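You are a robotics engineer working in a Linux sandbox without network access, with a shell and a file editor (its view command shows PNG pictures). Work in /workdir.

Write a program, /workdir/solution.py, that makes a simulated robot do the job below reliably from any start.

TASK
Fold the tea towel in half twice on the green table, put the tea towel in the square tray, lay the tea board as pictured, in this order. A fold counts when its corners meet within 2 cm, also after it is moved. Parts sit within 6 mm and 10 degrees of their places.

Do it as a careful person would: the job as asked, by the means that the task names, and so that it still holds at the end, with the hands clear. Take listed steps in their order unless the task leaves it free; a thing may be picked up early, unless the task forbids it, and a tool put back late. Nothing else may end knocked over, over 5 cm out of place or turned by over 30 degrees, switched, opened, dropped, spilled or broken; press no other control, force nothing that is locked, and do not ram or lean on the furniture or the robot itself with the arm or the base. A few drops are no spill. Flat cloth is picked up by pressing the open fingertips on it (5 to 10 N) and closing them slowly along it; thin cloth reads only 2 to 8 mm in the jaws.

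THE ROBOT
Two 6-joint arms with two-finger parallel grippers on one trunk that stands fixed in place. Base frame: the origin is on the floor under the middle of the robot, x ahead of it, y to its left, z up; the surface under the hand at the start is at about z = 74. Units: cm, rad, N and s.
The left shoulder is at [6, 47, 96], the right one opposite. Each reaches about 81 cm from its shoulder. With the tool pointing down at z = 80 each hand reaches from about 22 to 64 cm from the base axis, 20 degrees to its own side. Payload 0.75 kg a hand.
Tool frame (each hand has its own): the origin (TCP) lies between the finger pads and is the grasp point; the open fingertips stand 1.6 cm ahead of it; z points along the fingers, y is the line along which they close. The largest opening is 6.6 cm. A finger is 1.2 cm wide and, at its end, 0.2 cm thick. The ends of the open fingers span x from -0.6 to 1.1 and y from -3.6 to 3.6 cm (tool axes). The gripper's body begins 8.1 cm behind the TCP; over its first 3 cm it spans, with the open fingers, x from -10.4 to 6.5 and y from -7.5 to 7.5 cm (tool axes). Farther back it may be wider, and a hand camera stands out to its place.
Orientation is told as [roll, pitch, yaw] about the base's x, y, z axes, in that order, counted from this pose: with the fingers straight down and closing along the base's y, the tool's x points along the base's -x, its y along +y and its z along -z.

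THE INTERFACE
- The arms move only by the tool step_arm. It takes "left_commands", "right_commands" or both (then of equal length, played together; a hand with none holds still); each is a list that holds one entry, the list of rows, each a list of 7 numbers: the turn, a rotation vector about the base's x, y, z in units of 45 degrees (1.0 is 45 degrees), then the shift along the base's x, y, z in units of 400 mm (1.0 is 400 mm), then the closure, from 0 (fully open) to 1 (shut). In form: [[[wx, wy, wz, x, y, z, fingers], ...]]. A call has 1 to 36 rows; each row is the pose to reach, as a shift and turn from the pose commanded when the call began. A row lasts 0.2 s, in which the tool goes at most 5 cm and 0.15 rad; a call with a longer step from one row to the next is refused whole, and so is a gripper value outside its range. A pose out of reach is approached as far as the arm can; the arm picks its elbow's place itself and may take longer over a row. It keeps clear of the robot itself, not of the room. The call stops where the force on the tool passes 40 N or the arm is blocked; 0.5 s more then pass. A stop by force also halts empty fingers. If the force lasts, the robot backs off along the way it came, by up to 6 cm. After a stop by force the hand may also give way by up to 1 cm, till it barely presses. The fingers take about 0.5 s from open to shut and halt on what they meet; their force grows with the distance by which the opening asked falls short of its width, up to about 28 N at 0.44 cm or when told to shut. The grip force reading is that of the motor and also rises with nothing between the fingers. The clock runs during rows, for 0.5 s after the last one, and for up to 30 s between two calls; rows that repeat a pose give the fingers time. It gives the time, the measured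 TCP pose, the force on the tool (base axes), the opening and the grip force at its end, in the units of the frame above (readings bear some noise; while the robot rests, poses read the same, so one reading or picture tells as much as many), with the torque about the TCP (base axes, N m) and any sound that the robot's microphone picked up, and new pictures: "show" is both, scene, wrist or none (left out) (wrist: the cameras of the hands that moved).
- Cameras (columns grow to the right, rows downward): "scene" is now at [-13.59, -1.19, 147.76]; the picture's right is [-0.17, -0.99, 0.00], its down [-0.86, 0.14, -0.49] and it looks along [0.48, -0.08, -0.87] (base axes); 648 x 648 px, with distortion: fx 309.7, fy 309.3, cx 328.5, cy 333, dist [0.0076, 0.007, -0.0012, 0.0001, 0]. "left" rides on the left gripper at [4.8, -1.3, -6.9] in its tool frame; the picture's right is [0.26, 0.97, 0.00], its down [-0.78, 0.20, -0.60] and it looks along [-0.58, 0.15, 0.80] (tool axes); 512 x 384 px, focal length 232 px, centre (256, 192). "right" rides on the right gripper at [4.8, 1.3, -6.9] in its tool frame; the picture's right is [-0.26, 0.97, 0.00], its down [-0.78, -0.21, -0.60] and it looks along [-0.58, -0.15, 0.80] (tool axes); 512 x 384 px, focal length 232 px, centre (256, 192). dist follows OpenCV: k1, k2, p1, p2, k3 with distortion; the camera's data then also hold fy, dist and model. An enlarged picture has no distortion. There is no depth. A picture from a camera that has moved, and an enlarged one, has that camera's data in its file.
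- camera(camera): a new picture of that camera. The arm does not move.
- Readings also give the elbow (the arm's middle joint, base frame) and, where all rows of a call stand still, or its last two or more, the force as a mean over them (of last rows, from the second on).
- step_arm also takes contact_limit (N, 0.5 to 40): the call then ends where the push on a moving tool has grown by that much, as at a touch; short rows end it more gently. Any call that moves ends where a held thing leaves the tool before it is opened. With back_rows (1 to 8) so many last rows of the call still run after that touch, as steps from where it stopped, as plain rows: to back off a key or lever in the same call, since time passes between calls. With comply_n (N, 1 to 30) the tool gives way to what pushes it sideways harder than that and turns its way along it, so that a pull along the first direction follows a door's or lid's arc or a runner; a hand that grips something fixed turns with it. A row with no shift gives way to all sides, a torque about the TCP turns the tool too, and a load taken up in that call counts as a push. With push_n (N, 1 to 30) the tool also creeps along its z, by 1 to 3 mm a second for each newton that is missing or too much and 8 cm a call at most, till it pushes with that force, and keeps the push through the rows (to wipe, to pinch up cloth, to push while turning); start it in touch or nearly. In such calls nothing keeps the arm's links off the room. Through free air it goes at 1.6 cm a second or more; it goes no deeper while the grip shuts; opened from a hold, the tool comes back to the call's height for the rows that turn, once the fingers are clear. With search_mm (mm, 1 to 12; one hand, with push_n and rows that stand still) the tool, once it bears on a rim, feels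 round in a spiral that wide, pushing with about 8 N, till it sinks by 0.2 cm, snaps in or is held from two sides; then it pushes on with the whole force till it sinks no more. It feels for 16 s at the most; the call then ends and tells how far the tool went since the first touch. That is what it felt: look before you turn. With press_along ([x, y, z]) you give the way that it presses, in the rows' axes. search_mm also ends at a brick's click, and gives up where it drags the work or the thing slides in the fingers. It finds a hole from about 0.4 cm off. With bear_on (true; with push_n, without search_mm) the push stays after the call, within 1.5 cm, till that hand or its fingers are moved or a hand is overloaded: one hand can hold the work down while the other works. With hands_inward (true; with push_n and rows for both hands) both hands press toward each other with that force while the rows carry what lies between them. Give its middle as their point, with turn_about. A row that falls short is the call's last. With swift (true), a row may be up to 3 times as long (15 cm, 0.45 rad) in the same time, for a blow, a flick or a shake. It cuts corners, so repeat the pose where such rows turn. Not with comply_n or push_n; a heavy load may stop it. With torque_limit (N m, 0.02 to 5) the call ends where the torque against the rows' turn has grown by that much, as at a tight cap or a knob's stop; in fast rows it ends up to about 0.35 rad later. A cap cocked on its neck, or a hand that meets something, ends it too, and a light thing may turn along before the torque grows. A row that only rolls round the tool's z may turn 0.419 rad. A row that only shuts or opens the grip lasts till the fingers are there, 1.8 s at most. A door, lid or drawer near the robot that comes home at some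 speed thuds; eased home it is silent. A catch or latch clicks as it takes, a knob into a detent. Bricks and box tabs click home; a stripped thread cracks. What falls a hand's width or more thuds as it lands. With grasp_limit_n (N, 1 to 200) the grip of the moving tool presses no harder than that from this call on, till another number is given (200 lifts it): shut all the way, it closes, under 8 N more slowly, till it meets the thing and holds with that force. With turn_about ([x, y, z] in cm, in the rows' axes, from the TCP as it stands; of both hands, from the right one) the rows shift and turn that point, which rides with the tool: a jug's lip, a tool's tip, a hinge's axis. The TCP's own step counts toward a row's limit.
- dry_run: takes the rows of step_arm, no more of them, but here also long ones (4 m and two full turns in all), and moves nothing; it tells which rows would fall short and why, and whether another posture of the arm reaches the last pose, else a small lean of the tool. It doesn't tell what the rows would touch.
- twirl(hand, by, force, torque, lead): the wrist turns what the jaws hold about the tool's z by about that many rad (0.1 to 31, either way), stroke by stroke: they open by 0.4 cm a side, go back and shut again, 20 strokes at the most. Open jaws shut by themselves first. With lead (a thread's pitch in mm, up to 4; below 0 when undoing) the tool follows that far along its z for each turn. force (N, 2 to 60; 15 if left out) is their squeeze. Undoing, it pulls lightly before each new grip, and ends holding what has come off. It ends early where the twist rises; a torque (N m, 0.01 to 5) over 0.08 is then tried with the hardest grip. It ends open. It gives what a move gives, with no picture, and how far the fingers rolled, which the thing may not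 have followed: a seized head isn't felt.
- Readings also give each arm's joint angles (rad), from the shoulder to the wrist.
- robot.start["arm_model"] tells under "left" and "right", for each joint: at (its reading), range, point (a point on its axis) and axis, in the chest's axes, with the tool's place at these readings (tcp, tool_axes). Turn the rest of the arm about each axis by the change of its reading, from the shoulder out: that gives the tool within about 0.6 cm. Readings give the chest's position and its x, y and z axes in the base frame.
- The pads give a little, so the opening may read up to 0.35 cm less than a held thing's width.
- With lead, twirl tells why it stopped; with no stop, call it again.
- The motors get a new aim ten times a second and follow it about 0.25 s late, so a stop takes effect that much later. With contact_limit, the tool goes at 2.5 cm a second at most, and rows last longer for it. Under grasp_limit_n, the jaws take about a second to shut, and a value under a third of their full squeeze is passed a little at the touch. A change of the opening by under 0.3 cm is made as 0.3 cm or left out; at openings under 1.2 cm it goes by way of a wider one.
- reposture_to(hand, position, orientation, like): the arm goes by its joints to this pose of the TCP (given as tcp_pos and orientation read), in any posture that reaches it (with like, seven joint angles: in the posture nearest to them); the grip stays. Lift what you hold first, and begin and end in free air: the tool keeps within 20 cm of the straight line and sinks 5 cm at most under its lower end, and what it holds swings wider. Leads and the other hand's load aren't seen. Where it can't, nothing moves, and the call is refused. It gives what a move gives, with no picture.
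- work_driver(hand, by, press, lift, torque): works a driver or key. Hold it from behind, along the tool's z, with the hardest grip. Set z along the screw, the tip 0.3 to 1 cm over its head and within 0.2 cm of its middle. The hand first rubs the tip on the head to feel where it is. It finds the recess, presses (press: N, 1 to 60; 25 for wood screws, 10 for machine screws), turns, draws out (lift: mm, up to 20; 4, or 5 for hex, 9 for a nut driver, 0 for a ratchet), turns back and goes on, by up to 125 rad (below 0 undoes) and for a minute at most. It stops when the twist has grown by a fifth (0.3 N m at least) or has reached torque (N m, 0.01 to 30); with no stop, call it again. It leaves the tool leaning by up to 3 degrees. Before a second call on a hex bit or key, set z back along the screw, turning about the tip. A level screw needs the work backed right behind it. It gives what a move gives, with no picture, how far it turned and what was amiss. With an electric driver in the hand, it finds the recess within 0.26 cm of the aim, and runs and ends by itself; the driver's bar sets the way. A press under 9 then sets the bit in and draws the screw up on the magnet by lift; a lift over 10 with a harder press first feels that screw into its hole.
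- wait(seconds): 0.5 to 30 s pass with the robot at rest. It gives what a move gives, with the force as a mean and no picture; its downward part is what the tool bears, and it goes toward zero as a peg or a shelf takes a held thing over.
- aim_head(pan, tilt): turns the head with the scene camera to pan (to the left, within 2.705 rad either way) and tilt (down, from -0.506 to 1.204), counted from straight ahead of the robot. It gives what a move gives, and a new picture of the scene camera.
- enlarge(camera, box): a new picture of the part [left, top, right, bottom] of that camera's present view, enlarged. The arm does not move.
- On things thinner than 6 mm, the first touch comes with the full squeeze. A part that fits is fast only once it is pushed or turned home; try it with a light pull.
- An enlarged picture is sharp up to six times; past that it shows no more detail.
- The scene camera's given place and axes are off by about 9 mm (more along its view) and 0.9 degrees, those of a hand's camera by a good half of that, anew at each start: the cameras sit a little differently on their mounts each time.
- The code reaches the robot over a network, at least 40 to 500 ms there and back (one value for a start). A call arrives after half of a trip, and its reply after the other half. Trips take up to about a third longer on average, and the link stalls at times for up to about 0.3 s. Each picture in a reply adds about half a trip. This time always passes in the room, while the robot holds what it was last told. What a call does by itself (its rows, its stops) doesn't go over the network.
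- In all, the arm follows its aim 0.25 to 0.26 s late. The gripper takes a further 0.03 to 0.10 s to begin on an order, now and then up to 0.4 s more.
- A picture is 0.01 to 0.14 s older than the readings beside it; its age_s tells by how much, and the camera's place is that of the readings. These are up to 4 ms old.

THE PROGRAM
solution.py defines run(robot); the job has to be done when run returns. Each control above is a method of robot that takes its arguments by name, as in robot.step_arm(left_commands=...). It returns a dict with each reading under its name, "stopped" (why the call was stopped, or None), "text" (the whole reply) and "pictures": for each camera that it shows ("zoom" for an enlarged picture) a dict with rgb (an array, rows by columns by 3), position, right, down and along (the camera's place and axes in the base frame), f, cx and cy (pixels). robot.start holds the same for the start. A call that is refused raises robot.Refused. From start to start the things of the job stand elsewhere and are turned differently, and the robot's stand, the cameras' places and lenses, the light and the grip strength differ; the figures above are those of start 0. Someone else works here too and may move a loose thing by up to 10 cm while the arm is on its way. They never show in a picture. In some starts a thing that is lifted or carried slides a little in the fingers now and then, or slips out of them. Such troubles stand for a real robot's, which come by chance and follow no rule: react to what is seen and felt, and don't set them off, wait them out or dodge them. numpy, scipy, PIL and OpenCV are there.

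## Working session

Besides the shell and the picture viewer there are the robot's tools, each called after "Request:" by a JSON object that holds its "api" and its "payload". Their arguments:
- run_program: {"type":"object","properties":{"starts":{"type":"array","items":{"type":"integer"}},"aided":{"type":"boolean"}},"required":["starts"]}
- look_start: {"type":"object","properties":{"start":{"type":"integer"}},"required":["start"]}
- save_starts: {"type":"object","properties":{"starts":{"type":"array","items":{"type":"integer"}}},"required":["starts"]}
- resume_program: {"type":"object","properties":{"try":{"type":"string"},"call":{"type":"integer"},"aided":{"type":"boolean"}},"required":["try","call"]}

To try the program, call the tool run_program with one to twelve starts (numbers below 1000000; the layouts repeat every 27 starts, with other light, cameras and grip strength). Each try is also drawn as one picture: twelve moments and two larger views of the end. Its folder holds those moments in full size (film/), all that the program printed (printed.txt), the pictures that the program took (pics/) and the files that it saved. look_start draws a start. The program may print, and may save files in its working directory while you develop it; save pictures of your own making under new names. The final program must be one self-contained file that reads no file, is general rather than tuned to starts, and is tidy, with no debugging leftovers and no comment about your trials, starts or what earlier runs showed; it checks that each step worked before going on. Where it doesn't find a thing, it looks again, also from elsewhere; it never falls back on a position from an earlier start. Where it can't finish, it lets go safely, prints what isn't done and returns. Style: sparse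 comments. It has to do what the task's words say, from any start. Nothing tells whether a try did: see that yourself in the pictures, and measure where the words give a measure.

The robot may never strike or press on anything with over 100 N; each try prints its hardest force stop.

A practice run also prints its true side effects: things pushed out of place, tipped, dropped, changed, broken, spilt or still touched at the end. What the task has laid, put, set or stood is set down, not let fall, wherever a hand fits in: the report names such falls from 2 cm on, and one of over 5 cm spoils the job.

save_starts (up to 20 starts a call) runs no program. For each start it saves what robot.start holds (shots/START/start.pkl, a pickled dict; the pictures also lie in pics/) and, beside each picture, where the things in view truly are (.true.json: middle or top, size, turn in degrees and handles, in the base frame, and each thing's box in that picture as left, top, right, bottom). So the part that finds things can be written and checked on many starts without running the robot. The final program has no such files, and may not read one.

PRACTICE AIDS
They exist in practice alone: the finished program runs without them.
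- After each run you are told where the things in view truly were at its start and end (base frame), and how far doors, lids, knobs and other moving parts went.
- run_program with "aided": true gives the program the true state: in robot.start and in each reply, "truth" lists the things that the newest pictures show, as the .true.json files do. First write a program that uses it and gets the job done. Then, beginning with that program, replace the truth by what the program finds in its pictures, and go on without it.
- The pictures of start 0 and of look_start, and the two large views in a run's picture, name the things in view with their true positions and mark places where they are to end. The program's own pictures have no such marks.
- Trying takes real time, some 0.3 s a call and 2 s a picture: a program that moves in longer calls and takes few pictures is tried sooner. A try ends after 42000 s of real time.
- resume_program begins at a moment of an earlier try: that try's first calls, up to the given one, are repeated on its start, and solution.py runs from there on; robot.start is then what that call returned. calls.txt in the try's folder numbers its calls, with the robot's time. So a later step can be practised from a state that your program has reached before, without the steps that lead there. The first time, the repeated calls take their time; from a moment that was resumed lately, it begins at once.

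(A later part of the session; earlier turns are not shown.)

```bash
cd /workdir && cat src/h_folder.py
```

```text
# ---------------------------------------------------------------- handling the towel

PAD = np.array([0.5, 0.0, TIP])
SIDE = {"left": 1, "right": -1}
AHEAD = np.array([1.0, 0.0])
PRESSING = {"press_along": [0, 0, -1]}
PITCHES = np.radians([0, 12, 22, 30, 36, 42, 48, 54, -12, -22, -30])
DRIFT = 0.6
INSET = 3.6
V = {"flap": 2.8, "narrow": 4.9, "depth": 2.0, "flat": 1.2, "apart": 0.5, "bias": 0.6,
     "flap2": 5.3, "narrow2": 4.6, "depth2": 2.4, "lateral": 0.0, "square": 1}
RIDGE_INSET = 1.9
SCOOP_PITCH, SCOOP_ROLL, SCOOP_JAWS = 0.75, 1.45, 3.8
TWIST = 1.9


def touching(point, axes):
    return point - axes @ PAD, axes


def holding(hand, xy, height, yaw, lean=np.zeros(2)):
    """The pose with the fingertips at a point, leant along a vector and as much farther out as the reach needs."""
    point = at(xy, TABLE + height)
    leans = lean + np.arange(0, 1.3, 0.01)[:, None] * heading(bearing(hand, point))
    fingers = at(unit(leans) * np.sin(norm(leans))[:, None], -np.cos(norm(leans)))
    stretch = norm(point - (HAND_LENGTH + TIP) * fingers - SHOULDER[hand])
    lean = leans[np.argmin(np.maximum(stretch - 2 * norm(leans), 56.6))]
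    return touching(point, tool(yaw, norm(lean), angle_of(lean)))


def clamping(xy, height, yaw, pitch, roll):
    """The pose with the shut fingertips at a point, pointing along the yaw and rolled about themselves."""
    axes = tool(yaw, pitch, yaw) @ rz(roll)
    return at(xy, TABLE + height) - TIP * axes[:, 2], axes


def hand_gap(step):
    left, right = (position + gripper_points(4.0)[0] @ axes.T for position, axes in step.values())
    return cdist(left, right).min()


def inward_lean(span):
    """How far two hands have to lean toward each other to pinch a span apart without touching."""
    return np.clip(1.0 - 0.034 * span, 0.25, 0.75)


def blend(first, last, part):
    return first + part * (last - first)


@dataclass
class Grip:
    """A place to pinch the cloth. The fingers close across the yaw and lean along it."""
    xy: np.ndarray
    yaw: float
    pitch: float = 0.0
    tilt: float = 0.0
    floor: float = TABLE
    roll: float = 0.0

    def pose(self, height=0.0):
        axes = turn(self.tilt * at(heading(self.yaw), 0.0)) @ tool(self.yaw, self.pitch, self.yaw) @ rz(self.roll)
        return touching(at(self.xy, self.floor + height + 0.6 * abs(np.sin(self.pitch))), axes)

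    @property
    def lean(self):
        return self.pitch * heading(self.yaw)

    def moved(self, shift):
        return replace(self, xy=self.xy + shift)

    def inside(self, hand, depth):
        """The place of a finger in the arch that this grip has raised, some way inside the border."""
        return self.xy + (depth - RIDGE_INSET) * heading(self.yaw) - 0.2 * SIDE[hand] * left_of(heading(self.yaw))

    def scooping(self, hand, depth, width):
        """This grip rolled over its far finger, which then lies on the table in line with the arch."""
        rolled = replace(self, roll=-SIDE[hand] * SCOOP_ROLL)
        middle = at(self.inside(hand, depth), TABLE - 0.3) + rolled.pose()[1] @ (PAD - [0, SIDE[hand] * width / 2, TIP])
        return replace(rolled, xy=middle[:2], floor=middle[2])


def poses(grips, height=0.0):
    return {hand: grip.pose(height) for hand, grip in grips.items()}


def together(left, right, gap=2.8):
    """Join the costed grips of two hands into pairs that keep clear of each other, the best first."""
    pairs = sorted(((a + b, {"left": one, "right": two}) for a, one in left for b, two in right), key=lambda pair: pair[0])
    return (pair for pair in pairs if hand_gap(poses(pair[1])) > gap)


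class Folder:
    """Spreads the towel, folds it twice and lays it in the tray."""

    def __init__(self, rig, scene, porter):
        self.rig, self.scene, self.porter = rig, scene, porter
        self.place = scene.folding_place()
        self.home = self.place - 2.3 * AHEAD
        elbow_room = np.array([self.place[0] - 7, max(self.place[1], -5), 0])
        self.zone = within(at(self.place, 0.0), FOLDING_SIZE, MAP.xy) | within(elbow_room, np.array([22, 30]), MAP.xy)
        self.room = self.free = self.edge = None

    def prepare(self, area=False):
        """Look over the table, clear the folding place and see how the towel lies."""
        self.scene.survey()
        self.porter.clear(self.zone | area)
        self.map_room()
        if not self.scene.towel.any():
            raise Trouble("the towel is not in sight")
        outline = MAP.outline(self.scene.towel)
        return self.look(outline, floor=self.scene.floor(outline.mean(0)))

    def map_room(self):
        heights = self.scene.heights(towel=0)
        self.room = Room(heights)
        self.free = MAP.distance_to((heights > TABLE) | ~self.scene.ground)
        self.edge = self.scene.front_edge(self.place[1])

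    def crowding(self, middle, size):
        """What it costs to let the towel cover a rectangle that comes near other things or the table's edge."""
        return 5 * max(0, 1.5 - self.free[within(at(middle, 0.0), np.array(size), MAP.xy)].min()) ** 2

    def look(self, points, margin=3.0, floor=TABLE):
        view = self.rig.look("scene", at(points, floor), margin)
        middle = (np.min(points, 0) + np.max(points, 0)) / 2
        return Cloth(view, middle, floor, grown(self.scene.pixels_of_things(view), 3), self.scene.ground)

    def effort(self, steps, opening=4.0, apart=2.4, twist=1.0):
        """What a series of poses of one or both hands costs; infinite if one is blocked or out of reach."""
        worst = max(strain(hand, *pose, twist) for step in steps for hand, pose in step.items())
        if worst > 1:
            return np.inf
        spare = min(self.room.spare(*pose, opening) for step in steps for pose in step.values())
        gap = min(hand_gap(step) for step in steps) if len(steps[0]) == 2 else np.inf
        if spare < 0.1 or gap < apart:
            return np.inf
        return 1.5 * worst ** 2 + 3 * max(0, 1 - spare) + 0.5 * max(0, 4 - gap)

    def grips_at(self, hand, xy, yaw, turns=(0.0,), pitches=PITCHES, tilt=0.0, floor=TABLE):
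        """The ways to pinch at a point with their costs, the best first."""
        grips = [(Grip(xy, yaw + turned, pitch, tilt, floor), 1.5 * abs(turned) + abs(pitch)) for turned in turns for pitch in pitches]
        ways = [(cost + self.effort([{hand: grip.pose()}]), grip) for grip, cost in grips]
        return sorted((way for way in ways if way[0] < np.inf), key=lambda way: way[0])

    def follow(self, steps, **options):
        """Go through poses; tells whether that went undisturbed."""
        return not self.rig.move({hand: [(*step[hand], None) for step in steps] for hand in steps[0]}, **options)

    def lift(self, steps):
        """Go through poses after a pinch. The first one takes the pressure off, so that the others are met."""
        return self.follow(steps[:1], speed=1.5) and self.follow(steps[1:], speed=2.5, spin=0.09)

    def tips(self, hand):
        position, axes = self.rig.pose(hand)
        return position + axes @ PAD

    def holds(self, hand):
        return self.rig.closure[hand] == 1 and 0.08 < self.rig.opening(hand) < 2.0

    def hover(self, grips, width):
        near = all(norm(self.rig.position(hand) - grip.pose()[0]) < 8 for hand, grip in grips.items())
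        self.rig.move({hand: [(*grip.pose(height), width) for height in (15, 4)[near:]] for hand, grip in grips.items()})

    def press(self, grips, push):
        """Bring the fingertips down on the cloth; tells whether nothing was in the way."""
        aims = {hand: replace(grip, xy=grip.xy - DRIFT * heading(bearing(hand, grip.xy))) for hand, grip in grips.items()}
        if not all(self.follow([poses(aims, height)], rows=2) for height in (2, 0.7)):
            return False
        self.rig.move({hand: [(None, None, None)] for hand in grips}, rows=5, push_n=push, **PRESSING)
        return all(self.tips(hand)[2] < grip.floor + 2.6 for hand, grip in grips.items())

    def press_true(self, grips, push):
        """Press on the cloth, again with a better aim if the fingertips came down beside their places."""
        rig, aims = self.rig, dict(grips)
        for left in (2, 1, 0):
            if not self.press(aims, push):
                return False
            misses = {hand: self.tips(hand)[:2] - grips[hand].xy for hand in aims}
            aims = {hand: replace(aim, xy=aim.xy - 0.8 * misses[hand]) for hand, aim in aims.items()
                    if np.hypot(misses[hand] @ left_of(heading(aim.yaw)), 0.5 * misses[hand] @ heading(aim.yaw)) > 0.22}
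            if not aims or not left:
                return True
            self.follow([{hand: (rig.position(hand) + 3 * UP, rig.axes(hand)) for hand in aims}], rows=2)

    def gather(self, grips, narrow):
        """Press the open fingertips on the cloth and close them part way; gives the grips on the arch that this raises."""
        rig = self.rig
        self.hover(grips, JAW)
        if not self.press_true(grips, 6.0):
            return None
        before = {hand: self.tips(hand)[:2] for hand in grips}
        rig.move({hand: [(None, None, narrow)] for hand in grips}, rows=5, push_n=6.0, grasp_limit_n=200, **PRESSING)
        return {hand: replace(grip, xy=grip.xy + self.tips(hand)[:2] - before[hand]) for hand, grip in grips.items()}

    def pinch(self, grips, width, least=0.08, attempts=3):
        """Press the open fingertips on the cloth and close them, till they hold at least some thickness."""
        rig = self.rig
        self.hover(grips, width)
        empty = grips
        for attempt in range(attempts):
            if not self.press(empty, 6.0 + attempt):
                return False
            for _ in range(3):
                if not rig.move({hand: [(None, None, 0.0)] for hand in empty}, rows=int(2 + 1.2 * width), push_n=6.0 + attempt, grasp_limit_n=200, **PRESSING):
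                    break
            empty = {hand: grip for hand, grip in empty.items() if not self.holds(hand) or rig.opening(hand) < least}
            if not empty:
                break
            rig.move({hand: [(rig.position(hand) + 3 * UP, None, None), (None, None, width + 0.4 * (attempt + 1))]
                      for hand in empty}, rows=2)
        return not empty

    def release(self, hands, width=3.0, sweep=np.zeros(2)):
        """Open the fingers, moving by sweep meanwhile, and take the hands away."""
        rig = self.rig
        dips = {hand: width / 2 * abs(rig.axes(hand)[2, 1]) for hand in hands}
        rig.move({hand: [(rig.position(hand) + at(sweep, dips[hand]), None, width)] for hand in hands}, rows=4)
        self.leave(hands)

    def unpinch(self, sweep):
        """Open the fingers while they press on the cloth and sweep on, which irons out what they held."""
        rig = self.rig
        ends = {hand: rig.position(hand) + at(sweep, 0.0) for hand in HANDS}
        low = [hand for hand in HANDS if self.tips(hand)[2] < TABLE + 2
               and self.room.spare(ends[hand] - (self.tips(hand)[2] - TABLE - 0.5) * UP, rig.axes(hand), 4.0) > 0.3]
        if len(low) < 2:
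            rig.move({hand: [(None, None, 3.0)] for hand in HANDS if hand not in low}, rows=4)
        if low:
            rig.move({hand: [(None, None, None)] for hand in low}, rows=4, push_n=3.0, **PRESSING)
            rig.move({hand: [(ends[hand] + (rig.position(hand) - ends[hand]) * UP, None, 4.0)] for hand in low},
                     rows=6, push_n=3.0, **PRESSING)
        self.leave(HANDS)

    def leave(self, hands):
        rig = self.rig
        rig.move({hand: [(rig.position(hand) + 3 * UP - 3 * rig.axes(hand)[:, 2], None, None)] for hand in hands}, rows=2)
        rig.park()

    def put_down(self):
        """Lay down whatever the hands still hold, on the folding place."""
        rig = self.rig
        hands = [hand for hand in HANDS if self.holds(hand)]
        if len(hands) == 1 and self.tips(hands[0])[2] > TABLE + 8:
            rig.park([other(hands[0])])
            return self.trail(hands[0])
        if hands:
            rig.move({hand: [(rig.position(hand) - max(self.tips(hand)[2] - TABLE - 2, 0) * UP, None, None)]
                      for hand in hands}, speed=2.5)
        return self.release(HANDS)

    # ------------------------------------------------------------ spreading

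    def fetch(self, cloth):
        """Press on the crumpled towel and slide it to where both hands reach all round it."""
        goal = np.array([self.place[0] + 1, np.clip(0, self.place[1] - 5, self.place[1] + 5)])
        ways = [(cost + self.effort([{hand: replace(grip, xy=goal).pose()}]), hand, grip) for hand in HANDS
                for cost, grip in self.grips_at(hand, cloth.middle, bearing(hand, cloth.middle), (0.0, -0.3, 0.3))[:4]]
        cost, hand, grip = min(ways, key=lambda way: way[0], default=(np.inf,) * 3)
        if cost == np.inf or norm(goal - cloth.middle) < 4:
            return False
        self.hover({hand: grip}, JAW)
        if self.press({hand: grip}, 3.0):
            self.rig.go(hand, at(goal - cloth.middle, 0.0) + self.rig.position(hand), speed=1.0, push_n=3.0, **PRESSING)
        self.leave([hand])
        return True

    def trail(self, hand):
        """Let the towel hang from one hand and draw it out across the folding place."""
        yaw = bearing(hand, self.place)
        lift = [{hand: holding(hand, blend(self.tips(hand)[:2], self.place, 0.7), 33, yaw)}]
        strokes = [[{hand: holding(hand, self.place + along * direction, height, yaw)}
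                    for along, height in ((-12, 38), (-12, 38), (-9, 29), (-1, 19), (7, 9), (11, 4), (11, 1.5))]
                   for direction in heading(np.arange(0.4, 6.3, np.pi / 4))]
        if self.follow(lift, speed=3):
            self.follow(min(strokes, key=self.effort), speed=2.2)
        self.release([hand])

    def spread_by_one(self, cloth, attempt):
        """Draw the towel out by a corner, or by what looks most like one."""
        ways = []
        for index, bend, match in cloth.tips:
            xy = cloth.outline[index] + (4.5 if match > 0.9 else 2.5) * left_of(cloth.tangents[index])
            for hand in HANDS:
                for cost, grip in self.grips_at(hand, xy, bearing(hand, xy), (0.0, -0.6, 0.6))[:1]:
                    ways.append((0.1 * cost - match - 0.1 * bend - 0.3 * (match > 0.9), hand, grip))
        if not ways:
            raise Trouble("the towel is out of reach")
        _, hand, grip = sorted(ways, key=lambda way: way[0])[attempt % 3 % len(ways)]
        if self.pinch({hand: grip}, 3.6):
            above = holding(hand, blend(grip.xy, cloth.middle, 0.6), 18, grip.yaw, grip.lean)
            self.follow([{hand: grip.pose(4)}, {hand: above}], speed=2.5)
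        self.put_down()

    def hanging(self, ahead, height, span, tilt=0.0):
        """Both hands holding the towel across the folding place, some way ahead of its middle."""
        return {hand: holding(hand, self.place + [ahead, side * span / 2], height, -side * np.pi / 2,
< truncated lines 300-525 >
...     if within(self.scene.tray, TRAY_SIZE, cloth.middle):
                self.retrieve(cloth)
                cloth = self.prepare()
        if cloth.area < 0.6 * TOWEL ** 2 and self.fetch(cloth):
            cloth = self.prepare()
        for attempt in range(10):
            tried = {}
            for _ in range(7):
                if self.lies_flat(cloth, 1 + 0.1 * attempt) or not cloth.is_open or not self.cure(cloth, tried):
                    break
                cloth = self.prepare()
            if self.lies_flat(cloth, 1.35 + 0.1 * attempt):
                return cloth
            plan = self.plan_spreading(cloth, bool(cloth.ears) and "comb" in tried, 8.0 * np.clip(attempt - 1, 0, 2))
            if plan:
                self.spread_by_two(cloth, *plan)
            else:
                self.spread_by_one(cloth, attempt)
            cloth = self.prepare()
        raise Trouble("the towel could not be spread")

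    # ------------------------------------------------------------ folding

    def halving(self, grips, span, strip, far, bow, tilt):
        """Lift the towel by its middle line, turn that till one hand is ahead and lay both halves down to its left."""
        near = other(far)
        centre, chord = (grips[near].xy + grips[far].xy) / 2, grips[far].xy - grips[near].xy

        def step(xy, height, part, back=0.0):
            yaw = blend(angle_of(chord), 0.0, part)
            return {hand: holding(hand, xy + SIDE[hand] * SIDE[far] * span / 2 * heading(yaw), height, yaw,
                                  blend(grips[hand].lean, bow * (hand == near) * heading(yaw), part) + [0, back])
                    for hand in HANDS}

        start = strip + [0, 14.5]
        lift = [step(centre, height, 0) for height in (3, 10, 16.5)]
        lift += [step(blend(centre, start, part), 16.5, part) for part in (*np.linspace(0.1, 1, 10), 1, 1)]
        stroke = ((13, 14.5, 0), (3.5, 10.2, 0.2), (-1, 6.4, 0.6), (-5, 3, 1), (-6.1, 1.0, 1))
        return lift, [step(strip + [0, y], height, 1, share * tilt) for y, height, share in stroke]

    def plan_halving(self, cloth, far):
        middles, across = cloth.middle_line()
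        ways = {hand: self.grips_at(hand, middle + 1.9 * SIDE[hand] * across + (0.25 - 0.15 * SIDE[far] + V["lateral"] * (hand != far)) * left_of(across),
                                    angle_of(-SIDE[far] * across)) for hand, middle in zip(HANDS, middles)}
        plans = [(np.inf,) * 3]
        for cost, grips in islice(together(**ways), 1):
            for ahead, aside in product((-2, 0, 2), np.arange(-8, 12.1, 2)):
                strip = self.home + [ahead, aside]
                later = np.mean([min(self.plan_turning(strip + [0, miss] - SQUARE[[0, 3, 2, 1]] * [28, -14.3])[0], 20)
                                 for miss in (-1, 1.5)])
                later += self.crowding(strip + [0, 3], (TOWEL, 20)) + 0.05 * abs(aside) + 0.1 * abs(ahead)
                for bow, tilt in product((0.4, 0.15), (0.6, 0.2)):
                    lift, lay = self.halving(grips, TOWEL - 3.5, strip, far, bow, tilt)
                    upright = sum(0.6 - min(axes[1, 2], 0.6) for _, axes in lay[-1].values())
                    plans.append((cost + self.effort(lift + lay, 3.0) + later - bow + 1.5 * upright, grips, (strip, far, bow, tilt)))
        return min(plans, key=lambda plan: plan[0])

    def fold_once(self, cloth):
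        cost, grips, way = self.plan_halving(cloth, "right")
        if cost > 16:
            cost, grips, way = min((cost, grips, way), self.plan_halving(cloth, "left"), key=lambda plan: plan[0])
        if cost < np.inf and self.pinch(grips, 3.6):
            lift, lay = self.halving(grips, self.span() + 0.6, *way)
            if self.lift(lift) and self.follow(lay, speed=1.8):
                return self.release(HANDS, 3.0, np.array([0, -1.3]))
        return self.put_down()

    def scoop_effort(self, grips, run=np.zeros(2)):
        steps = [{hand: grip.moved(shift).scooping(hand, depth, SCOOP_JAWS).pose() for hand, grip in grips.items()}
                 for shift, depth in ((0, -1.5), (0, 2.2), (run, 2.2))]
        return self.effort(steps, SCOOP_JAWS, 1.0, TWIST)

    def enter(self, arches, depth):
        """Slide a finger along the table into the mouth of each arch; tells whether nothing was in the way."""
        rig = self.rig
        outside, inside = ({hand: arch.scooping(hand, way, SCOOP_JAWS) for hand, arch in arches.items()} for way in (-1.5, depth))
        self.hover(outside, SCOOP_JAWS)
        if not self.press_true(outside, 3.0):
            return False
        rig.move({hand: [(at(grip.pose()[0], rig.position(hand)[2]), None, None)] for hand, grip in inside.items()},
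                 rows=7, push_n=2.0, **PRESSING)
        return self.follow([poses(inside, 0.3)], rows=2)

    def clamp(self, arches, depth, layers):
        """Close the upper fingers on the lower ones; gives where they hold, if they hold so many layers."""
        rig = self.rig
        rig.move({hand: [(*arch.scooping(hand, depth, 0.0).pose(0.4), 0.0)] for hand, arch in arches.items()}, rows=8, grasp_limit_n=200)
        if all(0.035 + 0.073 * layers < rig.opening(hand) < 0.7 for hand in arches):
            return {hand: (rig.position(hand) + TIP * rig.axes(hand)[:, 2])[:2] for hand in arches}
        return None

    def withdraw(self, hands, slope):
        """Draw the fingers back out from under the cloth."""
        rig = self.rig
        rig.move({hand: [(rig.position(hand) + 0.4 * UP, None, 1.4)] for hand in hands}, rows=2)
        rig.move({hand: [(rig.position(hand) + 4 * at(-unit(rig.axes(hand)[:2, 2]), slope), None, None)] for hand in hands}, rows=5)
        self.leave(hands)

    @staticmethod
    def mirrored(point, corners):
        """Where a point near the near end comes to lie when that end is laid on the far one."""
        near_left, near_right, far_right, far_left = corners
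        near, far = unit(near_right - near_left), unit(far_right - far_left)
        return far_left + ((point - near_left) @ near) * far - ((point - near_left) @ left_of(near)) * left_of(far)

    def turning(self, grips, starts, corners):
        """Turn the near end over like a page, with the hands a little farther apart and their other sides up."""
        ends = {hand: self.mirrored(start, corners) + [-V["bias"], SIDE[hand] * V["apart"]] for hand, start in starts.items()}
        spins = {hand: wrap(angle_of(self.mirrored(starts[hand] + heading(grip.yaw), corners) - self.mirrored(starts[hand], corners)) - grip.yaw)
                 for hand, grip in grips.items()}
        top = norm(ends["left"] - starts["left"]) / 2 - 1.2
        return [{hand: clamping(blend(starts[hand], ends[hand], part), height, grip.yaw + spins[hand] * part,
                                blend(grip.pitch, V["flat"], level), -SIDE[hand] * roll) for hand, grip in grips.items()}
                for part, height, level, roll in ((0.08, 2.8, 0.1, 1.6), (0.28, 6.5, 0.7, 2.2), (0.48, top, 1, 3.1), (0.68, top - 0.7, 1, 3.7),
                                                  (0.87, 6.0, 0.6, 4.0), (0.96, 3.4, 0.3, 4.15), (1, 1.6, 0.1, 4.2))]

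    def plan_turning(self, corners):
        """The cost of the second fold, its grips halfway along the borders, and the way from there to the near end."""
        middles = (corners[:2] + corners[:1:-1]) / 2
        near = corners[:2].mean(0) - middles.mean(0)
        across, run = left_of(unit(near)), near - V["flap"] * unit(near)
        plans = []
        for more, skew in product((0.0, 0.1, 0.2), (0.08, 0.2, 0.32)):
            grips = {hand: Grip(middle + side * RIDGE_INSET * across, angle_of(side * across) - skew * (side > 0),
                                SCOOP_PITCH - 0.05 + side * (0.05 - more)) for (hand, side), middle in zip(SIDE.items(), middles)}
            starts = {hand: grip.inside(hand, V["depth"]) + run for hand, grip in grips.items()}
            cost = self.effort([poses(grips)], JAW, 1.0, TWIST) + self.scoop_effort(grips, run)
            cost += self.effort(self.turning(grips, starts, corners), 1.0, twist=TWIST)
            plans.append((cost + 10 * more + 6 * skew, grips, run))
            if cost < 2:
                break
        return min(plans, key=lambda plan: plan[0])

    def fold_again(self, cloth):
        """Get a finger under both layers on each side, run it along to the near end, clamp that and lay it on the far one."""
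        corners = np.array([*cloth.end(-1), *cloth.end(1)[::-1]])
        cost, grips, run = self.plan_turning(corners)
        if cost == np.inf:
            return self.porter.clear(within(at(corners[2:].mean(0), 0.0), np.array([24, 50]), MAP.xy))
        arches = self.gather(grips, V["narrow"])
        if not (arches and self.follow([poses(arches, 3.5)], rows=3) and self.enter(arches, V["depth"])):
            return self.release(HANDS, SCOOP_JAWS)
        arches = {hand: arch.moved(run) for hand, arch in arches.items()}
        self.follow([{hand: arch.scooping(hand, V["depth"], SCOOP_JAWS).pose(0.3) for hand, arch in arches.items()}], speed=0.8)
        starts = self.clamp(arches, V["depth"], 2)
        if starts:
            cloth = self.look(corners)
            for end, outward in ((corners[:2], unit(run)), (corners[2:], -unit(run))):
                end += cloth.beyond(end.mean(0), outward) * outward
            *steps, last = self.turning(grips, starts, corners)
            if not (self.follow(steps, speed=1.8, spin=0.11) and self.follow([last], rows=4)):
                return self.put_down()
        return self.withdraw(HANDS, 0.35)

    def square_up(self, cloth):
        """Stretch the diagonal that makes the halves come to lie evenly on each other."""
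        pair = cloth.ends[[3, 1]]
        outward, slack = unit(pair[0] - pair[1]), TOWEL * np.sqrt(2) - norm(pair[0] - pair[1])
        if norm(pair[0] - pair[1]) > norm(cloth.ends[0] - cloth.ends[2]) + 0.6:
            return False
        both = np.array([outward, -outward])
        return any(self.drag(pair - inset * both, (slack / 2 + 1.0) * both[:, None]) for inset in (3, 5, 7))

    # ------------------------------------------------------------ into the tray

    def carrying(self, grip, start, middle, spin, aside, stroke):
        """Lift the folded towel by its border, turn it and draw it out in the tray."""
        def step(xy, height, yaw):
            ways = [clamping(xy, height, yaw, pitch, -SCOOP_ROLL) for pitch in np.arange(*np.minimum([0.5 + 0.05 * height, 0.5 + 0.1 * height], [0.75, 1.35]), 0.05)]
            return {"left": min(ways, key=lambda pose: max(strain("left", *pose, TWIST), 0.5))}

        trailing = heading(angle_of(middle - start) + spin + aside)
        end = self.scene.tray[:2] - rz(spin)[:2, :2] @ (middle - start)
        lift = [step(blend(start, middle, part), height, grip.yaw) for part, height in ((0.1, 3), (0.7, 10), (1.0, 21))]
        way = (stroke, stroke, stroke, 0.68 * stroke, 0.45 * stroke, 0.21 * stroke, 1.4, 0)
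        heights = (21, 21, 15, 11.3, 8.5, 5.3, 3.0, 1.5)
        return lift, [step(end + back * trailing, height, grip.yaw + spin) for back, height in zip(way, heights)]

    def plan_carrying(self, corners):
        """The cost and the grip of taking the folded towel next to its corners, and the way to lay it in the tray."""
        across = unit(corners[1] - corners[0])
        middle = corners[0] + TOWEL / 4 * across - 6.7 * left_of(across)
        grips = [(Grip(corners[0] + RIDGE_INSET * across - V["flap2"] * left_of(across), angle_of(across) + skew, pitch), 5 * skew - 3 * pitch)
                 for pitch in (0.75, 0.65, 0.55, 0.45) for skew in (0.0, 0.15, 0.3)]
        cost, grip = min(((self.scoop_effort({"left": grip}) + cost, grip) for grip, cost in grips), key=lambda way: way[0])
        plans = []
        for spin, aside, stroke in product(np.arange(-0.3, 1.8, 0.12), (0.0, -0.3, 0.3), (18, 15, 12)):
            way = middle, spin, aside, stroke
            lift, lay = self.carrying(grip, grip.inside("left", V["depth2"]), *way)
            fit = 1.5 * np.sin(2 * (angle_of(across) + spin - self.scene.tray[2])) ** 4 + 2 * abs(aside) + 0.2 * (18 - stroke) + 0.3 * abs(spin)
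            plans.append((cost + fit + self.effort(lift + lay, 1.4, twist=TWIST), grip, way))
        return min(plans, key=lambda plan: plan[0])

    def to_tray(self, cloth):
        """While the right hand holds an arch up, the left one takes all four layers; it lays them in the tray."""
        left, right = corners = cloth.end(1)
        cost, grip, way = self.plan_carrying(corners)
        helpers = self.grips_at("right", grip.xy + 2.4 * heading(grip.yaw), angle_of(left - right), (0.0, -0.15, 0.15), PITCHES[4:8])
        if cost == np.inf or not helpers:
            return self.porter.clear(within(at(left, 0.0), np.array([28, 50]), MAP.xy))
        helper = helpers[0][1]
        arch = self.gather({"right": helper}, V["narrow2"])
        if not arch:
            return self.leave(["right"])
        ahead = left_of(unit(right - left))
        arches = {"left": grip.moved(((arch["right"].xy - helper.xy) @ ahead) * ahead)}
        inside = self.enter(arches, V["depth2"])
        self.follow([poses(arch, 4)], rows=3)
        start = inside and self.clamp(arches, V["depth2"], 4)
        if start:
            self.rig.park(["right"])
            lift, lay = self.carrying(grip, start["left"], *way)
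            if not (self.follow(lift + lay[:2], speed=2.2, spin=0.09) and self.follow(lay[2:], speed=1.8)):
                return self.put_down()
        return self.withdraw(["left"], 0.7)

    # ------------------------------------------------------------ all in turn

    def stage(self, cloth):
        """How far the towel is: 1 folded once, 2 folded twice, 3 in the tray; 0 if it is not folded neatly."""
        try:
            sides, stray, lack = cloth.flaws(TOWEL / 2, TOWEL / 2)
        except Trouble:
            return 0
        if stray > 1.5 or lack > 1.9 or cloth.evenness() < 0.0:
            return 0
        if np.abs(sides - [0, TOWEL / 2, 0, TOWEL / 2]).max() < 1.6:
            return 1
        if np.abs(sides).max() < 2.2:
            return 2 + within(self.scene.tray, TRAY_SIZE - 13, cloth.middle)
        return 0

    def fold_and_stow(self):
        """Do one step after the other, look after each, and begin anew where the folds are not neat."""
        for _ in range(4):
            cloth = self.spread()
            if V["square"] and self.square_up(cloth):
                cloth = self.prepare()
            self.fold_once(cloth)
            for _ in range(7):
                cloth = self.prepare()
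                stage = self.stage(cloth)
                if stage == 3:
                    return
                if not stage:
                    break
                (self.fold_again if stage == 1 else self.to_tray)(cloth)
        raise Trouble("the towel could not be folded neatly and put in the tray")
```

```bash
cd /workdir && sed -n 296,528p src/h_folder.py
```

```text
    def hanging(self, ahead, height, span, tilt=0.0):
        """Both hands holding the towel across the folding place, some way ahead of its middle."""
        return {hand: holding(hand, self.place + [ahead, side * span / 2], height, -side * np.pi / 2,
                              [tilt, -side * inward_lean(span)]) for hand, side in SIDE.items()}

    def lifting(self, grips, middle):
        """From the pinches up to where the towel hangs free, across the folding place."""
        centre = (grips["left"].xy + grips["right"].xy) / 2
        chord = grips["left"].xy - grips["right"].xy
        span, spin = norm(chord) - 0.6, wrap(np.pi / 2 - angle_of(chord))
        steps = [poses(grips, 3)]
        for xy, height, part in ((blend(centre, middle, 0.3), 10, 0.05), (blend(centre, middle, 0.7), 18, 0.2),
                                 (blend(middle, self.place, 0.2), 24, 0.4), (blend(middle, self.place, 0.5), 28, 0.6),
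                                 (blend(middle, self.place, 0.8), 30, 0.8), (self.place, 30, 1.0)):
            across = heading(angle_of(chord) + part * spin)
            steps.append({})
            for hand, side in SIDE.items():
                grip = grips[hand]
                yaw = grip.yaw + part * (spin + wrap(-side * np.pi / 2 - spin - grip.yaw))
                lean = blend(grip.lean, -side * inward_lean(span) * across, min(1, 2 * part))
                steps[-1][hand] = holding(hand, xy + side * span / 2 * across, height, yaw, lean)
        return steps

    def raised(self, step):
        """A step with each hand lifted a little where it would touch something."""
        rises = np.arange(0, 3.6, 0.5)
        return {hand: (position + next((rise for rise in rises if self.room.spare(position + rise * UP, axes, 3.0) > 0.3), 0) * UP, axes)
                for hand, (position, axes) in step.items()}

    def laying(self, span, sense):
        """The cost and the poses of a stroke that lays the hanging towel down, as long as the hands reach.

        Coming down, the hands point onward and go back a little, so that the hem does not get under the towel.
        """
        drop = TOWEL - INSET - 1.7
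        parts = np.array([0, 0, 0.04, 0.17, 0.35, 0.58, 0.78, 0.9, 1.03, 1.02, 0.96])
        heights = (drop + 5, drop + 5, drop + 2.8, drop, drop - 3.7, drop - 8.2, 10.5, 7.5, 4.2, 2.2, 0.9)
        tilts = sense * np.array([0, 0, 0, 0, 0, 0.15, 0.35, 0.55, 0.7, 0.65, 0.1])
        edge = self.edge - self.place[0]
        ends = sense * np.array([-17, 9.3])
        best = np.inf, None
        for shift, share in product((0, 1.5, 3, 4.5, 7, 10), (1.0, 0.5)):
            first, last = np.maximum(ends - shift, np.minimum(ends, edge + (0.5 if sense > 0 else 8.5)))
            level = [self.hanging(ahead, height, span, tilt)
                     for ahead, height, tilt in zip(blend(first, last, parts), heights, share * tilts)]
            steps = list(map(self.raised, level))
            cost = self.effort(steps, 3.0) + 0.2 * shift + 0.6 * (np.ptp(ends) - abs(last - first)) + 3 * (1 - share)
            cost += 0.6 * sum(steps[-1][hand][0][2] - level[-1][hand][0][2] for hand in HANDS)
            best = (cost, steps) if cost < best[0] else best
            if best[0] < 0.2 * shift + 1.5:
                break
        return best

    def plan_spreading(self, cloth, flip=False, crosswise=0.0):
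        """The best way to lift the towel with both hands: the grips, the sense of the stroke, whether it is taut."""
        @cache
        def ways(hand, index, sector):
            xy = cloth.outline[index] + INSET * left_of(cloth.tangents[index])
            return self.grips_at(hand, xy, sector * 0.05, (0.0, -0.25, 0.25, -0.5, 0.5))[:16]

        strokes = {sense: self.laying(18.0, sense)[0] + 2.5 * (sense < 0) for sense in (1, -1)}
        best, plan = -np.inf, None
        for worth, first, second, taut in islice(cloth.pairs(crosswise), 120):
            if worth < best + 2:
                break
            along = angle_of(cloth.outline[second] - cloth.outline[first])
            yaws = along + np.clip(wrap(angle_of(cloth.tangents[[first, second]]) - along), -0.5, 0.5) + [0, np.pi]
            for side, hands in ((1, HANDS[::-1]), (-1, HANDS)):
                if side * np.sin(along) < -0.35:
                    continue
                sense = -side if flip else side
                choices = {hand: ways(hand, index, round(yaw / 0.05)) for hand, index, yaw in zip(hands, (first, second), yaws)}
                for cost, grips in islice(together(**choices), 3):
                    cost += self.effort(self.lifting(grips, cloth.middle), 0.5) + strokes[sense] - min(strokes.values())
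                    if worth - cost > best:
                        best, plan = worth - cost, (grips, sense, taut)
        return plan

    def span(self):
        return norm(self.tips("left") - self.tips("right"))

    def stretch(self):
        """Draw the hands apart till the cloth between them holds them back."""
        span = self.span()
        while span < 23 and all(map(self.holds, HANDS)):
            before = span
            stopped = not self.follow([self.hanging(0, 30, span + 2)], rows=3)
            span = self.span()
            if stopped or span < before + 1.0:
                return span - 1.0
        return span

    def spread_by_two(self, cloth, grips, sense, taut):
        """Lift the towel with both hands and lay it down in one stroke that smooths it."""
        if self.pinch(grips, 3.4) and self.lift(self.lifting(grips, cloth.middle)):
            _, stroke = self.laying(self.span() if taut else self.stretch(), sense)
            if stroke and all(map(self.holds, HANDS)) and self.follow(stroke, speed=2.2):
                return self.unpinch(3.0 * sense * AHEAD)
        return self.put_down()

    def touches(self, hand, xy, floor=TABLE):
        """The ways to press a fingertip on a point with their costs, the best first."""
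        return self.grips_at(hand, xy, bearing(hand, xy), (0.0, -0.4, 0.4, -0.8, 0.8), floor=floor)

    def slide(self, grips, shifts):
        """Press fingertips on the cloth and slide each through its shifts."""
        rig = self.rig
        self.hover(grips, 0.8)
        if self.press(grips, 3.0):
            ways = {hand: rig.position(hand) + at(np.atleast_2d(shifts[hand]), 0.0) for hand in grips}
            speed = np.clip(max(np.abs(shift).max() for shift in shifts.values()) / 10, 0.5, 1.2)
            rig.move({hand: [(point, None, None) for point in way] for hand, way in ways.items()},
                     speed=speed, push_n=3.0, **PRESSING)
        self.leave(list(grips))

    def smooth(self, cloth, tried):
        """Pull the ends of a side apart that lie too near to each other; tells whether there is such a side."""
        ends = cloth.ends.copy()
        ends[cloth.ears] = cloth.corners[cloth.ears]
        points = ends + (2.2 + 2 * np.isin(range(4), cloth.ears))[:, None] * unit(cloth.middle - ends)
        touches = [{hand: self.touches(hand, point)[:12] for hand in HANDS} for point in points]
        plans = []
        for first, second in permutations(range(4), 2):
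            slack = TOWEL - min(norm(ends[first] - ends[second]), norm(cloth.corners[first] - cloth.corners[second]) + 0.2)
            outward, side = unit(points[first] - points[second]), frozenset((first, second))
            if (first - second) % 2 == 0 or not 1.25 + 0.25 * bool(cloth.ears) < slack < tried.get(side, np.inf) - 0.3:
                continue
            for cost, grips in islice(together(touches[first]["left"], touches[second]["right"], 4.0), int(outward[1] > -0.5)):
                shifts = {hand: sense * (slack / 2 + 1.3) * outward for hand, sense in SIDE.items()}
                plans.append((0.3 * cost - slack, side, slack, grips, shifts))
            for hand in HANDS if slack > 1.5 else ():
                for cost, grip in touches[first][hand][:1]:
                    plans.append((6 + 0.3 * cost - 0.5 * (outward @ AHEAD), side, slack, {hand: grip}, {hand: min(slack + 1, 6) * outward}))
        for _, side, slack, grips, shifts in sorted(plans, key=lambda plan: plan[0]):
            if self.effort([{hand: replace(grip, xy=grip.xy + 0.6 * shifts[hand]).pose() for hand, grip in grips.items()}], 0.8) < np.inf:
                tried[side] = slack
                self.slide(grips, shifts)
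                return True
        return False

    def rub(self, cloth, ear):
        """Roll out a corner that is turned over on top, while the other hand holds the towel down."""
        corner = cloth.corners[ear]
        outward, lack = unit(corner - cloth.middle), norm(cloth.outline - corner).min()
        shift = (2 * lack + 1) * outward
        plans = []
        for hand, turned in product(HANDS, (0.0, -0.3, 0.3)):
            start, pin = corner - (2 * lack - 0.3) * outward, corner - 25 * heading(angle_of(outward) + turned)
            ways = {hand: [(cost + self.effort([{hand: replace(grip, xy=start + 0.7 * shift).pose()}], 0.8), grip)
                           for cost, grip in self.touches(hand, start)[:25]], other(hand): self.touches(other(hand), pin)[:12]}
            plans += [(cost + 3 * abs(turned), hand, grips) for cost, grips in islice(together(**ways, gap=4.0), 1) if cost < np.inf]
        for _, hand, grips in sorted(plans, key=lambda plan: plan[0])[:1]:
            self.slide(grips, {hand: shift, other(hand): np.zeros(2)})
        return bool(plans)

    def cure(self, cloth, tried):
        """Do something against the flaws of the open towel; tells whether anything was left to try."""
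        if self.smooth(cloth, tried):
            return True
        for ear in cloth.ears:
            if ear not in tried and "comb" not in tried:
                tried[ear] = 0
                if self.rub(cloth, ear):
                    return True
        if "comb" in tried or not self.comb(cloth):
            return False
        tried.clear()
        tried["comb"] = 0
        return True

    def drag(self, points, shifts):
        """Slide the whole towel by a point for each hand; tells whether the hands reach that."""
        def reachable(hand, point, way):
            ways = [(cost + self.effort([{hand: replace(grip, xy=point + shift).pose()} for shift in way], 0.8), grip)
                    for cost, grip in self.touches(hand, point)[:25]]
            return [way for way in ways if way[0] < np.inf]

        for _, grips in islice(together(*map(reachable, HANDS, points, shifts)), 1):
            self.slide(grips, dict(zip(HANDS, shifts)))
            return True
        return False

    def swivel(self, cloth, sense):
        """Give the towel a quarter turn on the spot."""
        for share in (0.72, 0.6, 0.5):
            arms = share * (cloth.corners[[3, 1] if sense > 0 else [0, 2]] - cloth.middle)
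            angles = angle_of(arms)[:, None] + sense * np.linspace(0, np.pi / 2, 6)[1:]
            if self.drag(cloth.middle + arms, norm(arms)[:, None, None] * heading(angles) - arms[:, None]):
                return True
        return False

    def comb(self, cloth):
        """Slide a hem out over the table's edge and back: the edge turns out a corner that is tucked under."""
        if not cloth.ears or min(cloth.ears) > 1 and not self.swivel(cloth, 1 if 3 in cloth.ears else -1):
            return False
        if min(cloth.ears) > 1:
            cloth = self.prepare()
        near, far = cloth.corners[:2], cloth.corners[:1:-1]
        way = min(max(x + 3.8 - self.scene.front_edge(y) for x, y in near[[k for k in cloth.ears if k < 2] or [0, 1]]), 16)
        sides = [blend(near, near[::-1], 0.15), blend(far, far[::-1], 0.15)]
        if any(self.drag(blend(*sides, part), [[-way * AHEAD]] * 2) for part in (0.25, 0.35, 0.45)):
            cloth = self.prepare()
            far = cloth.outline[[np.argmax(cloth.outline @ [1, side]) for side in (1, -1)]]
            self.drag(far + 5 * unit(cloth.middle - far), [[(self.place[0] + 9.7 - far[:, 0].mean() + 3.5) * AHEAD]] * 2)
        return True

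    def lies_flat(self, cloth, leniency):
        if cloth.area < 0.9 * TOWEL ** 2 or cloth.ears and leniency < 2:
            return False
        _, stray, lack = cloth.flaws(TOWEL, TOWEL)
        slack = TOWEL - sum(norm(points - np.roll(points, 1, 0)) for points in (cloth.ends, cloth.corners)) / 2
        return slack.max() < 1.3 * leniency and stray < 1.2 * leniency and lack < 1.3 * leniency

    def retrieve(self, cloth):
        """Take the towel back out of the tray."""
        floor = TRAY_FLOOR
        ways = [way for part in (0.0, 0.25) for point in blend(cloth.middle, cloth.corners, part)
                for way in self.grips_at("left", point, bearing("left", point), (0.0, -0.6, 0.6), floor=floor)[:1]]
        if not ways:
            raise Trouble("the towel is out of reach")
        grip = min(ways, key=lambda way: way[0])[1]
        if self.pinch({"left": grip}, 3.6):
            self.lift([{"left": grip.pose(3)}, {"left": holding("left", grip.xy, 30, grip.yaw, grip.lean)}])
        self.put_down()

    def spread(self):
        cloth = self.prepare()
        for _ in range(3):
            if within(self.scene.tray, TRAY_SIZE, cloth.middle):
                self.retrieve(cloth)
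                cloth = self.prepare()
        if cloth.area < 0.6 * TOWEL ** 2 and self.fetch(cloth):
```

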